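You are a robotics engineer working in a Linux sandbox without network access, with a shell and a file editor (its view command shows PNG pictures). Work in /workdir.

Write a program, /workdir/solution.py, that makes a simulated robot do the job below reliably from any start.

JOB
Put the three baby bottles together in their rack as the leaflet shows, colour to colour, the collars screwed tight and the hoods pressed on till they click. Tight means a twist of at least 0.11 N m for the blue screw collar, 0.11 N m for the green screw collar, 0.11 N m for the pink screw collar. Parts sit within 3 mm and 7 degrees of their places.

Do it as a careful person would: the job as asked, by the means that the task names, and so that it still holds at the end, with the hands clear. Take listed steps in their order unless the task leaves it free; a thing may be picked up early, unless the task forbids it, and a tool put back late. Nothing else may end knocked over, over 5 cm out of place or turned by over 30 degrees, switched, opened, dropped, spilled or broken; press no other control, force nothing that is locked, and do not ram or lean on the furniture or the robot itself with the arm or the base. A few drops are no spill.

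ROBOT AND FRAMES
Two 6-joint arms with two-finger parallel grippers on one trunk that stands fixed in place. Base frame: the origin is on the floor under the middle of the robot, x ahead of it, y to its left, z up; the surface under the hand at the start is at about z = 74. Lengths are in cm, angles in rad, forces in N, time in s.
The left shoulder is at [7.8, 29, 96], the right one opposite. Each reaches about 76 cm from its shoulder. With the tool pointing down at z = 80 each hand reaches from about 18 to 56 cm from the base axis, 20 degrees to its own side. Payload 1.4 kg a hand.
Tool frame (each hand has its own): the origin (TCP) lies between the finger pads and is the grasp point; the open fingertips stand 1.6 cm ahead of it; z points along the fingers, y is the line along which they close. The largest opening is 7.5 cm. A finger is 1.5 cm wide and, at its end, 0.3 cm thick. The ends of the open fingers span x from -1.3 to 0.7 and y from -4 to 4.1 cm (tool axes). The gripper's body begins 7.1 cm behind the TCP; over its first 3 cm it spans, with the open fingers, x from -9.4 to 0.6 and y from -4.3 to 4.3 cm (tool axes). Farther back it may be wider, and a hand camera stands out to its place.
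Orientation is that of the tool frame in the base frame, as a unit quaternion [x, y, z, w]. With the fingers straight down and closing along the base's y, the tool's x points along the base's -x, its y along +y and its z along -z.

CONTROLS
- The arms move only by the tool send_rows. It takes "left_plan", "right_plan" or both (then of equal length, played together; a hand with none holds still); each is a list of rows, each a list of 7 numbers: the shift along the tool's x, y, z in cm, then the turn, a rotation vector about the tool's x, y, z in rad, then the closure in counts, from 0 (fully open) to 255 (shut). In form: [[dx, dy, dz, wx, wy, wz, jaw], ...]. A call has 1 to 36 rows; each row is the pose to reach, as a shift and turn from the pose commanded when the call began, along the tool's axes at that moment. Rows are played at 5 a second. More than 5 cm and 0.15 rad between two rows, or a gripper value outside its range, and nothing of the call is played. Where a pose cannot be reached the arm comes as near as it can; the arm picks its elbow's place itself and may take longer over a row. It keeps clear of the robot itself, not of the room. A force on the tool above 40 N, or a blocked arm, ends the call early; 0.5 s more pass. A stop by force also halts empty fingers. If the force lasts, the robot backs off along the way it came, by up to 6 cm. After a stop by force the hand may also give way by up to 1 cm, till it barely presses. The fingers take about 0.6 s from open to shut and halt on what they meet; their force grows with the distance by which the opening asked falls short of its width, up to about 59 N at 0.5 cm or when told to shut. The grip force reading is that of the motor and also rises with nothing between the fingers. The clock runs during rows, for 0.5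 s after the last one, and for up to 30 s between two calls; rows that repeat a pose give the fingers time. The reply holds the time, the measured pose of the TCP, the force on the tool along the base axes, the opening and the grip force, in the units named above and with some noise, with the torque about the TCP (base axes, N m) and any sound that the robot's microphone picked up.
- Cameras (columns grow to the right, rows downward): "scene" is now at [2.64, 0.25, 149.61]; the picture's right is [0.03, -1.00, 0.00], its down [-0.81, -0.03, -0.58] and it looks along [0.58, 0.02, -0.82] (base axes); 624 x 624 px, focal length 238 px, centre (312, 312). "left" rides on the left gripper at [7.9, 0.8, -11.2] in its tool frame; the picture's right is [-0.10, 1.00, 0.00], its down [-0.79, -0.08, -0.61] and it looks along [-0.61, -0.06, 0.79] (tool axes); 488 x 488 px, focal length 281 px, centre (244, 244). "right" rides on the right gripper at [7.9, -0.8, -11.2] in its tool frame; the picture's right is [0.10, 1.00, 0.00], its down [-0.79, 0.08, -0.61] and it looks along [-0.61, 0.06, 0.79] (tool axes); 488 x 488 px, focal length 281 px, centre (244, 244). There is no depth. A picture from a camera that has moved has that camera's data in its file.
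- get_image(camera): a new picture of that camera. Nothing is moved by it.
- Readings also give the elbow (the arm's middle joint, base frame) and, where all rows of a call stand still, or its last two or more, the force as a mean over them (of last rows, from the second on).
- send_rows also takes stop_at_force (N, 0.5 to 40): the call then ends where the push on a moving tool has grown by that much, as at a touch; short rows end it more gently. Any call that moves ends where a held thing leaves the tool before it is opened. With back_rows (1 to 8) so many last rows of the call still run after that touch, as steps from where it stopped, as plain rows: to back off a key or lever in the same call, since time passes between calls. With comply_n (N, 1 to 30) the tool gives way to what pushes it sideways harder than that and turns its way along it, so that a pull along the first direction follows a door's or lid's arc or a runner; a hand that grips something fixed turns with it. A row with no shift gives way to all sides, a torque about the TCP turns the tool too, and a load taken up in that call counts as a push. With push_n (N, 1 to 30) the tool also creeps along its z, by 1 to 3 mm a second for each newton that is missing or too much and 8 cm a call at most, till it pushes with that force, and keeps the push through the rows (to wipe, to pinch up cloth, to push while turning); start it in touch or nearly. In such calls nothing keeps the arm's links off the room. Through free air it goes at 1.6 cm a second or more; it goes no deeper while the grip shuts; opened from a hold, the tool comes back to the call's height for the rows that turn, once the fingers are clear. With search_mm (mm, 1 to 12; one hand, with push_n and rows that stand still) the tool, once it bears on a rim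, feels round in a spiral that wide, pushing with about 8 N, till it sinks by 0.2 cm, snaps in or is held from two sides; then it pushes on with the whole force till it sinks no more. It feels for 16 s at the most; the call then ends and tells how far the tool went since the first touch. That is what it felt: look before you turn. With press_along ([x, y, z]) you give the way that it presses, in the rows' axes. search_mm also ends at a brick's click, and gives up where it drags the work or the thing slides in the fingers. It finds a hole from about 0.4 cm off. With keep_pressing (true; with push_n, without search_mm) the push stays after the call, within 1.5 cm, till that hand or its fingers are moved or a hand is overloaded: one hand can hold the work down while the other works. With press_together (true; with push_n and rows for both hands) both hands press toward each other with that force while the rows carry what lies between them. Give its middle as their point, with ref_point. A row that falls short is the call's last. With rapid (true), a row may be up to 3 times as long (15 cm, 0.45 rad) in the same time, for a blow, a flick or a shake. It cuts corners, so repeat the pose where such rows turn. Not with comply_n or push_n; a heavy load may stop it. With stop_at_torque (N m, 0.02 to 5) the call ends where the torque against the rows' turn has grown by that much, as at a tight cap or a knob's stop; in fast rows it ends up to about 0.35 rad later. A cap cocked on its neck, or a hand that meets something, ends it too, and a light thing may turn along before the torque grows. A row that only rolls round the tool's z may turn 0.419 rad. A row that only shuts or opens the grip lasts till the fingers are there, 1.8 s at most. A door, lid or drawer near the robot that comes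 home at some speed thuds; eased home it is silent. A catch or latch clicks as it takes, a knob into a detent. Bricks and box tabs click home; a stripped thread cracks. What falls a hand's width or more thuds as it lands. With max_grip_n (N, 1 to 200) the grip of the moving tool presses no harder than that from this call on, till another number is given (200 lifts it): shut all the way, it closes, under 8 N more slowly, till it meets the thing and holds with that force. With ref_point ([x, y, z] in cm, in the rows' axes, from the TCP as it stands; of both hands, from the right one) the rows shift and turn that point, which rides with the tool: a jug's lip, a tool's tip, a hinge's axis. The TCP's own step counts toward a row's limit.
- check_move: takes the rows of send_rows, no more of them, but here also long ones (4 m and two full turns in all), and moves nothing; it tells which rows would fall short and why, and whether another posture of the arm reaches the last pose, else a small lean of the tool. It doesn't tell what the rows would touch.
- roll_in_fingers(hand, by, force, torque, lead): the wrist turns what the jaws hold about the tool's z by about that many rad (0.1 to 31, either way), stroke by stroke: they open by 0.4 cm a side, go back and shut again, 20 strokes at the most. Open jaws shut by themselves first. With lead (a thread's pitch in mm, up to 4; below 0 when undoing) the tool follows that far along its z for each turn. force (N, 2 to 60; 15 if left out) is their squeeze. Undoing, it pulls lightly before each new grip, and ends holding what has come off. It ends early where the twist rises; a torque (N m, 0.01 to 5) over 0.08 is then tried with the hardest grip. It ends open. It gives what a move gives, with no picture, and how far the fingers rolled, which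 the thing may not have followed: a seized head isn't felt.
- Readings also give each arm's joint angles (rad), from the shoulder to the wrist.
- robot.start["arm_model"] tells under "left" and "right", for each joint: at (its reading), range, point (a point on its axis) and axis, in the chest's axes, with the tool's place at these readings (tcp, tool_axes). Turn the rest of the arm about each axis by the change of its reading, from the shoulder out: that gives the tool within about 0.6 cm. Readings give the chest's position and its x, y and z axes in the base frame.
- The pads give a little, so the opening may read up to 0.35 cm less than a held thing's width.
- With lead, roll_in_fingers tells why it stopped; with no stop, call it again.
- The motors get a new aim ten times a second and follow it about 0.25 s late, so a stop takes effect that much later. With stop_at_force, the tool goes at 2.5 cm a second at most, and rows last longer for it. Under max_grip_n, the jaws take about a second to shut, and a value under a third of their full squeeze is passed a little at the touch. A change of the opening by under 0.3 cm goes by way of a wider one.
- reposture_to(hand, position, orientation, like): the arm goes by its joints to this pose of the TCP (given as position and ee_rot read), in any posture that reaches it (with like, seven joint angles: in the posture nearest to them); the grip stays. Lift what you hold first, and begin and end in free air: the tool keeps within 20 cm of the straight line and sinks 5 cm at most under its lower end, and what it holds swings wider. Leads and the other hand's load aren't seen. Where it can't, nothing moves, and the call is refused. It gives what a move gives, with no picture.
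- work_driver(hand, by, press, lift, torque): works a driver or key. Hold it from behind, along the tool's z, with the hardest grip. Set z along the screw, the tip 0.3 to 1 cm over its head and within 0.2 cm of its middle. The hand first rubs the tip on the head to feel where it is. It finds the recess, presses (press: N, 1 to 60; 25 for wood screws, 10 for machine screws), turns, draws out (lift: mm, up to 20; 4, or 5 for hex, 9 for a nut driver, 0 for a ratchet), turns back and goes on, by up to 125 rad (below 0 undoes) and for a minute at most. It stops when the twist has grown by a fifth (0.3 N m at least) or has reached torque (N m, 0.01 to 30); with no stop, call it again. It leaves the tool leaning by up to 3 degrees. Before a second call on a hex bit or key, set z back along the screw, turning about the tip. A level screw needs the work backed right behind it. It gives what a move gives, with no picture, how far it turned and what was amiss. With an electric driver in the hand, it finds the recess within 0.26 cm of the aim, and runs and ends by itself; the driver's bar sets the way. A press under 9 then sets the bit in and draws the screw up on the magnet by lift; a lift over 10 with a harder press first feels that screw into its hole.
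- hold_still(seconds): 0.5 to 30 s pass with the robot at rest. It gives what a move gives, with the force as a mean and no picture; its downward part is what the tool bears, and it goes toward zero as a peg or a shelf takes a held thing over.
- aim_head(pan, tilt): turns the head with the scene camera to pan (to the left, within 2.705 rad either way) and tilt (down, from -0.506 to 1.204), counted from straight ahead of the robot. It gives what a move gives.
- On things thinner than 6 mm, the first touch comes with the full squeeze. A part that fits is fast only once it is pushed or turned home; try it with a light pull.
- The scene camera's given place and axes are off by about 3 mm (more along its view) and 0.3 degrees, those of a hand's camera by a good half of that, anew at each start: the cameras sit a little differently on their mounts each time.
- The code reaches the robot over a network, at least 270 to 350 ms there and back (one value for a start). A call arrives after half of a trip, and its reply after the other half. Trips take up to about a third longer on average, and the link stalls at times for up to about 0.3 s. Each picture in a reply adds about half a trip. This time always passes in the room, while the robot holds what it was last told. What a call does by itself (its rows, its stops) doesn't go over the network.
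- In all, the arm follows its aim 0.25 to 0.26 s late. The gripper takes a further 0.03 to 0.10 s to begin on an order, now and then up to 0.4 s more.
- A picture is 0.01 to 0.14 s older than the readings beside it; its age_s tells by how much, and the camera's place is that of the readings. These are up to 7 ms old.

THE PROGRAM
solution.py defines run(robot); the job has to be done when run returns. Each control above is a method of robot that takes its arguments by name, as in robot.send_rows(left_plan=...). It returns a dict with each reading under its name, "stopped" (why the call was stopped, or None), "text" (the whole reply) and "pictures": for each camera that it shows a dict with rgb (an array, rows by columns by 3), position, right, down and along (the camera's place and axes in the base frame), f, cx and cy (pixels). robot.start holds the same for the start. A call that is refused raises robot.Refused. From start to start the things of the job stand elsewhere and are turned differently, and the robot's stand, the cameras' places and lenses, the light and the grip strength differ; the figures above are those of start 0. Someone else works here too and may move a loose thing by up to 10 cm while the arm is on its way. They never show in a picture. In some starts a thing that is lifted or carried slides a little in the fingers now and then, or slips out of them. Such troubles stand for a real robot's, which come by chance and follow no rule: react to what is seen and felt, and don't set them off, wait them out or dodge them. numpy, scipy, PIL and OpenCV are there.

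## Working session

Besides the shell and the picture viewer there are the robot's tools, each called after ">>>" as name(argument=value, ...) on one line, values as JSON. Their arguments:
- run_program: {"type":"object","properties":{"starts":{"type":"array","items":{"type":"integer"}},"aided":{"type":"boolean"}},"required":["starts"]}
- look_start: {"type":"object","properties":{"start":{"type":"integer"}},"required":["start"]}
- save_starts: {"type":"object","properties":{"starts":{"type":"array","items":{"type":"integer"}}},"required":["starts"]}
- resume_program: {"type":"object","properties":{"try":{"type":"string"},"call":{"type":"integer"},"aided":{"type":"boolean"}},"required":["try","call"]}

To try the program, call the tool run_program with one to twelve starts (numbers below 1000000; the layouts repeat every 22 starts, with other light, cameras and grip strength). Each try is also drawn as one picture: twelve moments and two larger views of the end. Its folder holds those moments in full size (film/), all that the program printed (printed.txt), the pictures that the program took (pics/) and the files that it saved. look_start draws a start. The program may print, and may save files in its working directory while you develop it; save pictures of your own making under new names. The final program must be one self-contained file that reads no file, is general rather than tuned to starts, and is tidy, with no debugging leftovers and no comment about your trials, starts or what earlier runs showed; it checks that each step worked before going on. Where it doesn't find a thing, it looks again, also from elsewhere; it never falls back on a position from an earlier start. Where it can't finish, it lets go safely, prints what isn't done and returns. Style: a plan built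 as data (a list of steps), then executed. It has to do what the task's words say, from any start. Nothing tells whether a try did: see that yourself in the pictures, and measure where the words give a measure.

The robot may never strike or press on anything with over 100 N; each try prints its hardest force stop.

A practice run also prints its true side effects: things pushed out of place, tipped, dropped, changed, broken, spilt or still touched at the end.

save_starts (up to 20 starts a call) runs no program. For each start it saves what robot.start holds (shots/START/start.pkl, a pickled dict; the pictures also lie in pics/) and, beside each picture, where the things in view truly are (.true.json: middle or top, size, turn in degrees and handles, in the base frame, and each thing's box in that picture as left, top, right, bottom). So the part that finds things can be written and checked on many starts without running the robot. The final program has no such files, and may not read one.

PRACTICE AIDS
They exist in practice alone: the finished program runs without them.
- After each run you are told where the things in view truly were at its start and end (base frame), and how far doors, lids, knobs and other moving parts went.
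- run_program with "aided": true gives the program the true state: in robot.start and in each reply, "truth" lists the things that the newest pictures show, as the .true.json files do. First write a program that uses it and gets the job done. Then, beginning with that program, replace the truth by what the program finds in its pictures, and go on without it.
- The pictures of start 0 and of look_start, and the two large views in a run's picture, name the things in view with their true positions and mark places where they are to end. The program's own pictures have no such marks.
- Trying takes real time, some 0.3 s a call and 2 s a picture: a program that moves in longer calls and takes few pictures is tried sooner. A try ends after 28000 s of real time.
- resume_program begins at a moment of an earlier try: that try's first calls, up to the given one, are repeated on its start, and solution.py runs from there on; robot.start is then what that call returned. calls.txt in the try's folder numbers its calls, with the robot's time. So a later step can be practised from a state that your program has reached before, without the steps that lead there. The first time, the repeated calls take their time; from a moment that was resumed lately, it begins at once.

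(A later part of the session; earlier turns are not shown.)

>>> run_program(starts=[0,1,2,3,4,5,6,7,8,9,10], aided=true)

```text
start 0: the program ran to its end; ended at 46 s after 26 calls; force stops 0; side effects: none; picture: runs/022_start0/film.png
truly, at the start (base frame, cm): blue baby bottle middle [49.1, 46.9, 78.9], turned -101.0 degrees; vent tube middle [47.9, 34.0, 76.1], turned 148.0 degrees; vent insert middle [42.9, 20.4, 75.7], turned 146.0 degrees; bottle teat middle [45.8, -20.5, 77.1], turned -33.0 degrees; green baby bottle middle [76.5, 29.6, 78.9], turned -33.0 degrees; vent tube middle [36.0, 36.6, 76.0], turned 159.0 degrees; vent insert middle [35.5, 19.9, 75.7], turned 39.0 degrees; bottle teat middle [36.2, -40.1, 77.1], turned 78.0 degrees; pink baby bottle middle [37.7, -3.5, 78.9], turned -147.0 degrees; vent tube middle [33.4, 42.5, 75.3], turned 111.0 degrees; vent insert middle [53.8, 26.1, 75.7], turned 56.0 degrees; bottle teat middle [62.0, -7.3, 76.3], turned 125.0 degrees; blue screw collar middle [45.6, -51.4, 75.3], turned 6.0 degrees; blue teat hood middle [45.3, -41.1, 77.2], turned -123.0 degrees; green screw collar middle [46.6, -31.8, 76.1], turned 138.0 degrees; green teat hood middle [62.2, -35.2, 77.2], turned -79.0 degrees
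truly, at the end (base frame, cm): blue baby bottle middle [49.1, 46.9, 78.9], turned -101.0 degrees; vent tube middle [47.9, 34.0, 76.1], turned 148.0 degrees; vent insert middle [42.9, 20.4, 75.7], turned 146.0 degrees; bottle teat middle [45.8, -20.5, 77.1], turned -33.0 degrees; green baby bottle middle [76.5, 29.6, 78.9], turned -33.0 degrees; vent tube middle [36.0, 36.6, 76.0], turned 159.0 degrees; vent insert middle [35.5, 19.9, 75.7], turned 39.0 degrees; bottle teat middle [36.2, -40.1, 77.1], turned 78.0 degrees; pink baby bottle middle [37.7, -3.5, 78.9], turned -147.0 degrees; vent tube middle [33.4, 42.5, 75.3], turned 111.0 degrees; vent insert middle [53.8, 26.1, 75.7], turned 56.0 degrees; bottle teat middle [62.0, -7.3, 76.3], turned 125.0 degrees; blue screw collar middle [45.6, -51.4, 75.3], turned 6.0 degrees; blue teat hood middle [45.3, -41.1, 77.2], turned -123.0 degrees; green screw collar middle [46.6, -31.8, 76.1], turned 138.0 degrees; green teat hood middle [62.2, -35.2, 77.2], turned -79.0 degrees

start 1: the program ran to its end; ended at 45 s after 26 calls; force stops 0; side effects: none; picture: runs/022_start1/film.png
truly, at the start (base frame, cm): blue baby bottle middle [35.0, 38.1, 78.9], turned -171.0 degrees; vent tube middle [64.2, 31.0, 75.3], turned 21.0 degrees; vent insert middle [62.9, 18.3, 75.7], turned -136.0 degrees; bottle teat middle [32.9, -11.6, 76.3], turned 18.0 degrees; green baby bottle middle [50.1, 22.6, 79.7], turned 150.0 degrees; vent tube middle [38.0, -4.5, 75.3], turned 52.0 degrees; vent insert middle [59.7, 0.2, 74.9], turned 106.0 degrees; bottle teat middle [73.2, -36.3, 76.3], turned 74.0 degrees; pink baby bottle middle [37.7, 6.6, 79.7], turned 5.0 degrees; vent tube middle [45.9,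 31.3, 75.7], turned 135.0 degrees; vent insert middle [61.3, -14.9, 74.9], turned 49.0 degrees; bottle teat middle [33.9, -21.6, 76.3], turned 132.0 degrees; blue screw collar middle [52.7, -34.5, 76.1], turned 53.0 degrees; blue teat hood middle [41.2, -50.3, 77.2], turned -79.0 degrees; green screw collar middle [41.4, -19.5, 75.3], turned -5.0 degrees; green teat hood middle [61.5, -52.0, 77.2], turned 135.0 degrees
truly, at the end (base frame, cm): blue baby bottle middle [35.0, 38.1, 78.9], turned -171.0 degrees; vent tube middle [64.2, 31.0, 75.3], turned 21.0 degrees; vent insert middle [62.9, 18.3, 75.7], turned -136.0 degrees; bottle teat middle [32.9, -11.6, 76.3], turned 18.0 degrees; green baby bottle middle [50.1, 22.6, 79.7], turned 150.0 degrees; vent tube middle [38.0, -4.5, 75.3], turned 52.0 degrees; vent insert middle [59.7, 0.2, 74.9], turned 106.0 degrees; bottle teat middle [73.2, -36.3, 76.3], turned 74.0 degrees; pink baby bottle middle [37.7, 6.6, 79.7], turned 5.0 degrees; vent tube middle [45.9, 31.3, 75.7], turned 135.0 degrees; vent insert middle [61.3, -14.9, 74.9], turned 49.0 degrees; bottle teat middle [33.9, -21.6, 76.3], turned 132.0 degrees; blue screw collar middle [52.7, -34.5, 76.1], turned 53.0 degrees; blue teat hood middle [41.2, -50.3, 77.2], turned -79.0 degrees; green screw collar middle [41.4, -19.5, 75.3], turned -5.0 degrees; green teat hood middle [61.5, -52.0, 77.2], turned 135.0 degrees

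start 2: the program ran to its end; ended at 46 s after 26 calls; force stops 0; side effects: none; picture: runs/022_start2/film.png
truly, at the start (base frame, cm): blue baby bottle middle [33.5, 28.1, 79.7], turned -83.0 degrees; vent tube middle [40.3, 9.0, 75.3], turned -8.0 degrees; vent insert middle [38.2, -8.8, 74.9], turned 93.0 degrees; bottle teat middle [32.9, -1.2, 76.3], turned -36.0 degrees; green baby bottle middle [44.1, 22.9, 79.7], turned 26.0 degrees; vent tube middle [35.6, 37.3, 75.9], turned -81.0 degrees; vent insert middle [59.7, 48.9, 74.9], turned 147.0 degrees; bottle teat middle [36.8, -15.4, 76.3], turned 115.0 degrees; pink baby bottle middle [55.3, 36.5, 79.7], turned -159.0 degrees; vent tube middle [60.2, 27.5, 76.1], turned 23.0 degrees; vent insert middle [50.6, 20.3, 75.7], turned -75.0 degrees; bottle teat middle [74.4, -44.9, 76.3], turned -144.0 degrees; blue screw collar middle [49.5, -31.6, 76.1], turned 52.0 degrees; blue teat hood middle [47.7, -22.7, 77.2], turned -73.0 degrees; green screw collar middle [42.1, -30.2, 76.1], turned 2.0 degrees; green teat hood middle [79.0, -35.0, 76.4], turned 105.0 degrees
truly, at the end (base frame, cm): blue baby bottle middle [33.5, 28.1, 79.7], turned -83.0 degrees; vent tube middle [40.3, 9.0, 75.3], turned -8.0 degrees; vent insert middle [38.2, -8.8, 74.9], turned 93.0 degrees; bottle teat middle [32.9, -1.2, 76.3], turned -36.0 degrees; green baby bottle middle [44.1, 22.9, 79.7], turned 26.0 degrees; vent tube middle [35.6, 37.3, 75.9], turned -81.0 degrees; vent insert middle [59.7, 48.9, 74.9], turned 147.0 degrees; bottle teat middle [36.8, -15.4, 76.3], turned 115.0 degrees; pink baby bottle middle [55.3, 36.5, 79.7], turned -159.0 degrees; vent tube middle [60.2, 27.5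, 76.1], turned 23.0 degrees; vent insert middle [50.6, 20.3, 75.7], turned -75.0 degrees; bottle teat middle [74.4, -44.9, 76.3], turned -144.0 degrees; blue screw collar middle [49.5, -31.6, 76.1], turned 52.0 degrees; blue teat hood middle [47.7, -22.7, 77.2], turned -73.0 degrees; green screw collar middle [42.1, -30.2, 76.1], turned 2.0 degrees; green teat hood middle [79.0, -35.0, 76.4], turned 105.0 degrees

start 3: the program ran to its end; ended at 46 s after 26 calls; force stops 0; side effects: none; picture: runs/022_start3/film.png
truly, at the start (base frame, cm): blue baby bottle middle [57.0, 6.1, 78.9], turned 0.0 degrees; vent tube middle [35.0, 28.7, 76.1], turned -42.0 degrees; vent insert middle [37.6, -1.0, 74.9], turned 62.0 degrees; bottle teat middle [30.2, -7.4, 76.3], turned 20.0 degrees; green baby bottle middle [44.9, 41.3, 78.9], turned 50.0 degrees; vent tube middle [37.2, 15.1, 76.1], turned 12.0 degrees; vent insert middle [52.9, 11.6, 75.7], turned 168.0 degrees; bottle teat middle [27.0, -30.8, 76.8], turned 144.0 degrees; pink baby bottle middle [29.2, 12.0, 79.7], turned 164.0 degrees; vent tube middle [43.5, 31.3, 76.1], turned 134.0 degrees; vent insert middle [38.0, 43.4, 74.9], turned 99.0 degrees; bottle teat middle [50.6, -39.3, 77.1], turned 133.0 degrees; blue screw collar middle [60.6, -41.9, 75.7], turned 72.0 degrees; blue teat hood middle [51.9, -47.4, 77.2], turned 27.0 degrees; green screw collar middle [37.2, -36.2, 76.1], turned -65.0 degrees; green teat hood middle [56.6, -19.1, 76.4], turned -52.0 degrees
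truly, at the end (base frame, cm): blue baby bottle middle [57.0, 6.1, 78.9], turned 0.0 degrees; vent tube middle [35.0, 28.7, 76.1], turned -42.0 degrees; vent insert middle [37.6, -1.0, 74.9], turned 62.0 degrees; bottle teat middle [30.2, -7.4, 76.3], turned 20.0 degrees; green baby bottle middle [44.9, 41.3, 78.9], turned 50.0 degrees; vent tube middle [37.2, 15.1, 76.1], turned 12.0 degrees; vent insert middle [52.9, 11.6, 75.7], turned 168.0 degrees; bottle teat middle [27.0, -30.8, 76.8], turned 144.0 degrees; pink baby bottle middle [29.2, 12.0, 79.7], turned 164.0 degrees; vent tube middle [43.5, 31.3, 76.1], turned 134.0 degrees; vent insert middle [38.0, 43.4, 74.9], turned 99.0 degrees; bottle teat middle [50.6, -39.3, 77.1], turned 133.0 degrees; blue screw collar middle [60.6, -41.9, 75.7], turned 72.0 degrees; blue teat hood middle [51.9, -47.4, 77.2], turned 27.0 degrees; green screw collar middle [37.2, -36.2, 76.1], turned -65.0 degrees; green teat hood middle [56.6, -19.1, 76.4], turned -52.0 degrees

start 4: the program ran to its end; ended at 46 s after 26 calls; force stops 0; side effects: none; picture: runs/022_start4/film.png
truly, at the start (base frame, cm): blue baby bottle middle [37.3, 41.9, 79.7], turned 110.0 degrees; vent tube middle [34.4, 18.0, 75.7], turned -152.0 degrees; vent insert middle [50.2, 54.9, 74.9], turned 37.0 degrees; bottle teat middle [29.3, -11.3, 76.7], turned 102.0 degrees; green baby bottle middle [29.1, 40.4, 79.7], turned -159.0 degrees; vent tube middle [30.1, 25.6, 75.7], turned -100.0 degrees; vent insert middle [38.0, 50.3, 74.9], turned -17.0 degrees; bottle teat middle [54.1, -15.8, 77.1], turned 160.0 degrees; pink baby bottle middle [66.2, 42.9, 78.9], turned -110.0 degrees; vent tube middle [43.4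, 28.6, 76.1], turned -46.0 degrees; vent insert middle [28.7, 8.4, 74.9], turned 113.0 degrees; bottle teat middle [56.3, 5.2, 76.3], turned -23.0 degrees; blue screw collar middle [61.9, -47.4, 75.3], turned -83.0 degrees; blue teat hood middle [52.5, -24.4, 77.2], turned -3.0 degrees; green screw collar middle [35.8, -26.3, 76.1], turned 94.0 degrees; green teat hood middle [39.9, -33.6, 77.2], turned 105.0 degrees
truly, at the end (base frame, cm): blue baby bottle middle [37.3, 41.9, 79.7], turned 110.0 degrees; vent tube middle [34.4, 18.0, 75.7], turned -152.0 degrees; vent insert middle [50.2, 54.9, 74.9], turned 37.0 degrees; bottle teat middle [29.3, -11.3, 76.7], turned 102.0 degrees; green baby bottle middle [29.1, 40.4, 79.7], turned -159.0 degrees; vent tube middle [30.1, 25.6, 75.7], turned -100.0 degrees; vent insert middle [38.0, 50.3, 74.9], turned -17.0 degrees; bottle teat middle [54.1, -15.8, 77.1], turned 160.0 degrees; pink baby bottle middle [66.2, 42.9, 78.9], turned -110.0 degrees; vent tube middle [43.4, 28.6, 76.1], turned -46.0 degrees; vent insert middle [28.7, 8.4, 74.9], turned 113.0 degrees; bottle teat middle [56.3, 5.2, 76.3], turned -23.0 degrees; blue screw collar middle [61.9, -47.4, 75.3], turned -83.0 degrees; blue teat hood middle [52.5, -24.4, 77.2], turned -3.0 degrees; green screw collar middle [35.8, -26.3, 76.1], turned 94.0 degrees; green teat hood middle [39.9, -33.6, 77.2], turned 105.0 degrees

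start 5: the program ran to its end; ended at 45 s after 26 calls; force stops 0; side effects: none; picture: runs/022_start5/film.png
truly, at the start (base frame, cm): blue baby bottle middle [78.3, 26.2, 78.9], turned 21.0 degrees; vent tube middle [65.5, 38.0, 75.3], turned -4.0 degrees; vent insert middle [43.2, -5.3, 74.9], turned -65.0 degrees; bottle teat middle [32.7, -51.8, 76.7], turned -96.0 degrees; green baby bottle middle [59.9, 45.5, 78.9], turned 74.0 degrees; vent tube middle [38.4, 9.7, 75.7], turned -52.0 degrees; vent insert middle [31.2, 16.6, 74.9], turned -35.0 degrees; bottle teat middle [45.0, -27.3, 77.1], turned 149.0 degrees; pink baby bottle middle [47.5, 49.3, 78.9], turned 110.0 degrees; vent tube middle [55.1, 11.5, 75.7], turned 127.0 degrees; vent insert middle [44.3, 14.3, 75.7], turned -45.0 degrees; bottle teat middle [31.5, -37.1, 76.8], turned 69.0 degrees; blue screw collar middle [46.5, -36.4, 76.1], turned 21.0 degrees; blue teat hood middle [53.0, -51.9, 76.8], turned -105.0 degrees; green screw collar middle [57.6, -39.3, 76.1], turned 176.0 degrees; green teat hood middle [74.4, -54.1, 76.4], turned -105.0 degrees
truly, at the end (base frame, cm): blue baby bottle middle [78.3, 26.2, 78.9], turned 21.0 degrees; vent tube middle [65.5, 38.0, 75.3], turned -4.0 degrees; vent insert middle [43.2, -5.3, 74.9], turned -65.0 degrees; bottle teat middle [32.7, -51.8, 76.7], turned -96.0 degrees; green baby bottle middle [59.9, 45.5, 78.9], turned 74.0 degrees; vent tube middle [38.4, 9.7, 75.7], turned -52.0 degrees; vent insert middle [31.2, 16.6, 74.9], turned -35.0 degrees; bottle teat middle [45.0, -27.3, 77.1], turned 149.0 degrees; pink baby bottle middle [47.5, 49.3, 78.9], turned 110.0 degrees; vent tube middle [55.1,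 11.5, 75.7], turned 127.0 degrees; vent insert middle [44.3, 14.3, 75.7], turned -45.0 degrees; bottle teat middle [31.5, -37.1, 76.8], turned 69.0 degrees; blue screw collar middle [46.5, -36.4, 76.1], turned 21.0 degrees; blue teat hood middle [53.0, -51.9, 76.8], turned -105.0 degrees; green screw collar middle [57.6, -39.3, 76.1], turned 176.0 degrees; green teat hood middle [74.4, -54.1, 76.4], turned -105.0 degrees

start 6: the program ran to its end; ended at 45 s after 26 calls; force stops 0; side effects: none; picture: runs/022_start6/film.png
truly, at the start (base frame, cm): blue baby bottle middle [28.9, -0.3, 78.9], turned 140.0 degrees; vent tube middle [21.6, 25.0, 75.7], turned 132.0 degrees; vent insert middle [21.2, 35.5, 74.9], turned 146.0 degrees; bottle teat middle [42.8, -33.1, 77.1], turned 59.0 degrees; green baby bottle middle [49.8, 24.7, 79.7], turned 145.0 degrees; vent tube middle [26.1, 42.1, 75.7], turned -172.0 degrees; vent insert middle [34.8, 24.3, 75.7], turned -77.0 degrees; bottle teat middle [42.9, -40.6, 77.1], turned 152.0 degrees; pink baby bottle middle [32.1, 35.4, 79.7], turned 86.0 degrees; vent tube middle [35.4, 9.7, 75.3], turned -13.0 degrees; bottle teat middle [50.9, -8.1, 76.3], turned 89.0 degrees; blue screw collar middle [68.7, -42.3, 75.3], turned -5.0 degrees; blue teat hood middle [57.5, -32.4, 76.4], turned -46.0 degrees; green screw collar middle [30.9, -31.8, 76.1], turned 23.0 degrees; green teat hood middle [52.1, -48.0, 76.4], turned -87.0 degrees; pink screw collar middle [31.2, -10.5, 75.3], turned 105.0 degrees
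truly, at the end (base frame, cm): blue baby bottle middle [28.9, -0.3, 78.9], turned 140.0 degrees; vent tube middle [21.6, 25.0, 75.7], turned 132.0 degrees; vent insert middle [21.2, 35.5, 74.9], turned 146.0 degrees; bottle teat middle [42.8, -33.1, 77.1], turned 59.0 degrees; green baby bottle middle [49.8, 24.7, 79.7], turned 145.0 degrees; vent tube middle [26.1, 42.1, 75.7], turned -172.0 degrees; vent insert middle [34.8, 24.3, 75.7], turned -77.0 degrees; bottle teat middle [42.9, -40.6, 77.1], turned 152.0 degrees; pink baby bottle middle [32.1, 35.4, 79.7], turned 86.0 degrees; vent tube middle [35.4, 9.7, 75.3], turned -13.0 degrees; bottle teat middle [50.9, -8.1, 76.3], turned 89.0 degrees; blue screw collar middle [68.7, -42.3, 75.3], turned -5.0 degrees; blue teat hood middle [57.5, -32.4, 76.4], turned -46.0 degrees; green screw collar middle [30.9, -31.8, 76.1], turned 23.0 degrees; green teat hood middle [52.1, -48.0, 76.4], turned -87.0 degrees; pink screw collar middle [31.2, -10.5, 75.3], turned 105.0 degrees

start 7: the program ran to its end; ended at 47 s after 26 calls; force stops 0; side effects: none; picture: runs/022_start7/film.png
truly, at the start (base frame, cm): blue baby bottle middle [46.8, 35.3, 79.7], turned -40.0 degrees; vent tube middle [59.4, 14.8, 75.7], turned 12.0 degrees; vent insert middle [31.5, -1.2, 74.9], turned -134.0 degrees; bottle teat middle [38.2, -5.5, 76.3], turned -87.0 degrees; green baby bottle middle [71.6, 36.4, 76.5], turned -85.0 degrees; vent tube middle [34.0, 22.7, 75.7], turned 139.0 degrees; vent insert middle [62.3, 44.6, 74.9], turned 82.0 degrees; bottle teat middle [68.7, -56.6, 76.3], turned 19.0 degrees; pink baby bottle middle [52.4, 18.0, 79.7], turned 157.0 degrees; vent tube middle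 [37.3, 3.5, 75.3], turned 165.0 degrees; vent insert middle [43.9, 16.3, 75.7], turned -34.0 degrees; bottle teat middle [36.8, -12.7, 76.3], turned -11.0 degrees; blue screw collar middle [45.4, -45.8, 75.9], turned 6.0 degrees; blue teat hood middle [54.0, -24.8, 77.2], turned 153.0 degrees; green screw collar middle [78.7, -45.1, 75.3], turned -97.0 degrees; green teat hood middle [38.6, -30.2, 77.2], turned 151.0 degrees
truly, at the end (base frame, cm): blue baby bottle middle [46.8, 35.3, 79.7], turned -40.0 degrees; vent tube middle [59.4, 14.8, 75.7], turned 12.0 degrees; vent insert middle [31.5, -1.2, 74.9], turned -134.0 degrees; bottle teat middle [38.2, -5.5, 76.3], turned -87.0 degrees; green baby bottle middle [71.6, 36.4, 76.5], turned -85.0 degrees; vent tube middle [34.0, 22.7, 75.7], turned 139.0 degrees; vent insert middle [62.3, 44.6, 74.9], turned 82.0 degrees; bottle teat middle [68.7, -56.6, 76.3], turned 19.0 degrees; pink baby bottle middle [52.4, 18.0, 79.7], turned 157.0 degrees; vent tube middle [37.3, 3.5, 75.3], turned 165.0 degrees; vent insert middle [43.9, 16.3, 75.7], turned -34.0 degrees; bottle teat middle [36.8, -12.7, 76.3], turned -11.0 degrees; blue screw collar middle [45.4, -45.8, 75.9], turned 6.0 degrees; blue teat hood middle [54.0, -24.8, 77.2], turned 153.0 degrees; green screw collar middle [78.7, -45.1, 75.3], turned -97.0 degrees; green teat hood middle [38.6, -30.2, 77.2], turned 151.0 degrees

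start 8: the program ran to its end; ended at 46 s after 26 calls; force stops 0; side effects: none; picture: runs/022_start8/film.png
truly, at the start (base frame, cm): blue baby bottle middle [41.1, 51.2, 79.7], turned 47.0 degrees; vent tube middle [63.3, 38.2, 75.7], turned -26.0 degrees; vent insert middle [35.6, 17.9, 74.9], turned -32.0 degrees; bottle teat middle [39.5, 10.9, 76.3], turned 167.0 degrees; green baby bottle middle [61.8, 21.9, 78.9], turned 100.0 degrees; vent tube middle [30.4, 35.9, 75.3], turned 1.0 degrees; bottle teat middle [42.5, -28.7, 77.1], turned 44.0 degrees; pink baby bottle middle [47.9, 31.8, 79.7], turned -77.0 degrees; vent tube middle [40.1, 31.9, 76.1], turned -81.0 degrees; vent insert middle [42.2, 21.0, 74.9], turned 97.0 degrees; bottle teat middle [51.4, -22.4, 77.1], turned 172.0 degrees; blue screw collar middle [48.6, -49.8, 75.3], turned 0.0 degrees; blue teat hood middle [46.6, -40.6, 76.4], turned -141.0 degrees; green screw collar middle [31.9, -18.2, 75.8], turned 62.0 degrees; green teat hood middle [40.5, -8.8, 76.9], turned -2.0 degrees; pink screw collar middle [41.6, 2.9, 75.3], turned 177.0 degrees
truly, at the end (base frame, cm): blue baby bottle middle [41.1, 51.2, 79.7], turned 47.0 degrees; vent tube middle [63.3, 38.2, 75.7], turned -26.0 degrees; vent insert middle [35.6, 17.9, 74.9], turned -32.0 degrees; bottle teat middle [39.5, 10.9, 76.3], turned 167.0 degrees; green baby bottle middle [61.8, 21.9, 78.9], turned 100.0 degrees; vent tube middle [30.4, 35.9, 75.3], turned 1.0 degrees; vent insert middle [66.4, 47.7, 74.9], turned -168.0 degrees; bottle teat middle [42.5, -28.7, 77.1], turned 44.0 degrees; pink baby bottle middle [47.9, 31.8, 79.7], turned -77.0 degrees; vent tube middle [40.1, 31.9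, 76.1], turned -81.0 degrees; vent insert middle [42.2, 21.0, 74.9], turned 97.0 degrees; bottle teat middle [51.4, -22.4, 77.1], turned 172.0 degrees; blue screw collar middle [48.6, -49.8, 75.3], turned 0.0 degrees; blue teat hood middle [46.6, -40.6, 76.4], turned -141.0 degrees; green screw collar middle [31.9, -18.2, 75.8], turned 62.0 degrees; green teat hood middle [40.5, -8.8, 76.9], turned -2.0 degrees

start 9: the program ran to its end; ended at 47 s after 26 calls; force stops 0; side effects: none; picture: runs/022_start9/film.png
truly, at the start (base frame, cm): blue baby bottle middle [77.1, 18.5, 78.9], turned -32.0 degrees; vent tube middle [36.9, -15.5, 75.3], turned -131.0 degrees; vent insert middle [38.5, 1.1, 75.7], turned 158.0 degrees; bottle teat middle [60.5, -26.1, 76.3], turned 10.0 degrees; green baby bottle middle [58.3, 2.2, 79.7], turned 3.0 degrees; vent tube middle [60.7, -13.5, 75.3], turned -21.0 degrees; vent insert middle [52.0, 2.2, 75.7], turned -74.0 degrees; pink baby bottle middle [34.5, -5.7, 78.9], turned -159.0 degrees; vent tube middle [44.7, 27.2, 75.6], turned 134.0 degrees; vent insert middle [66.7, 31.7, 74.9], turned 60.0 degrees; bottle teat middle [42.4, -38.0, 77.1], turned -54.0 degrees; blue screw collar middle [40.6, -65.2, 75.3], turned 28.0 degrees; blue teat hood middle [41.3, -53.4, 77.2], turned 176.0 degrees; green screw collar middle [32.5, -23.5, 75.3], turned 13.0 degrees; pink screw collar middle [33.3, -32.0, 75.3], turned -53.0 degrees; pink teat hood middle [41.3, -27.5, 76.4], turned -174.0 degrees
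truly, at the end (base frame, cm): blue baby bottle middle [77.1, 18.5, 78.9], turned -32.0 degrees; vent tube middle [36.9, -15.5, 75.3], turned -131.0 degrees; vent insert middle [38.5, 1.1, 75.7], turned 158.0 degrees; bottle teat middle [60.5, -26.1, 76.3], turned 10.0 degrees; green baby bottle middle [58.3, 2.2, 79.7], turned 3.0 degrees; vent tube middle [60.7, -13.5, 75.3], turned -21.0 degrees; vent insert middle [52.0, 2.2, 75.7], turned -74.0 degrees; bottle teat middle [63.4, -64.4, 76.3], turned 2.0 degrees; pink baby bottle middle [34.5, -5.7, 78.9], turned -159.0 degrees; vent tube middle [44.7, 27.2, 75.6], turned 134.0 degrees; vent insert middle [66.7, 31.7, 74.9], turned 60.0 degrees; bottle teat middle [42.4, -38.0, 77.1], turned -54.0 degrees; blue screw collar middle [40.6, -65.2, 75.3], turned 28.0 degrees; blue teat hood middle [41.3, -53.4, 77.2], turned 176.0 degrees; green screw collar middle [32.5, -23.5, 75.3], turned 13.0 degrees; green teat hood middle [57.0, -41.6, 77.2], turned -130.0 degrees

start 10: the program ran to its end; ended at 46 s after 26 calls; force stops 0; side effects: none; picture: runs/022_start10/film.png
truly, at the start (base frame, cm): blue baby bottle middle [56.3, 46.7, 78.9], turned -44.0 degrees; vent insert middle [43.1, 23.4, 75.7], turned 99.0 degrees; bottle teat middle [25.4, -12.9, 76.3], turned 53.0 degrees; green baby bottle middle [49.8, 19.9, 79.7], turned 12.0 degrees; vent tube middle [26.2, 21.3, 76.0], turned -65.0 degrees; vent insert middle [62.9, 30.7, 74.9], turned -14.0 degrees; bottle teat middle [28.0, -33.0, 77.1], turned -121.0 degrees; pink baby bottle middle [28.6, 31.5, 79.7], turned -105.0 degrees; vent tube middle [28.0, 10.4, 75.3], turned 171.0 degrees; vent insert middle [29.3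, 3.2, 74.9], turned 11.0 degrees; bottle teat middle [60.8, -31.7, 76.3], turned -71.0 degrees; blue screw collar middle [55.6, -50.2, 75.3], turned -72.0 degrees; blue teat hood middle [49.0, -34.4, 77.2], turned -3.0 degrees; green screw collar middle [30.7, -5.0, 75.3], turned 155.0 degrees; green teat hood middle [48.0, -25.1, 77.2], turned -7.0 degrees; pink screw collar middle [42.7, -48.8, 75.3], turned -86.0 degrees
truly, at the end (base frame, cm): blue baby bottle middle [56.3, 46.7, 78.9], turned -44.0 degrees; vent tube middle [55.5, 28.5, 75.7], turned -68.0 degrees; vent insert middle [43.1, 23.4, 75.7], turned 99.0 degrees; bottle teat middle [25.4, -12.9, 76.3], turned 53.0 degrees; green baby bottle middle [49.8, 19.9, 79.7], turned 12.0 degrees; vent tube middle [26.2, 21.3, 76.0], turned -65.0 degrees; vent insert middle [62.9, 30.7, 74.9], turned -14.0 degrees; bottle teat middle [28.0, -33.0, 77.1], turned -121.0 degrees; pink baby bottle middle [28.6, 31.5, 79.7], turned -105.0 degrees; vent tube middle [28.0, 10.4, 75.3], turned 171.0 degrees; vent insert middle [29.3, 3.2, 74.9], turned 11.0 degrees; bottle teat middle [60.8, -31.7, 76.3], turned -71.0 degrees; blue screw collar middle [55.6, -50.2, 75.3], turned -72.0 degrees; blue teat hood middle [49.0, -34.4, 77.2], turned -3.0 degrees; green screw collar middle [30.7, -5.0, 75.3], turned 155.0 degrees; green teat hood middle [48.0, -25.1, 77.2], turned -7.0 degrees
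```

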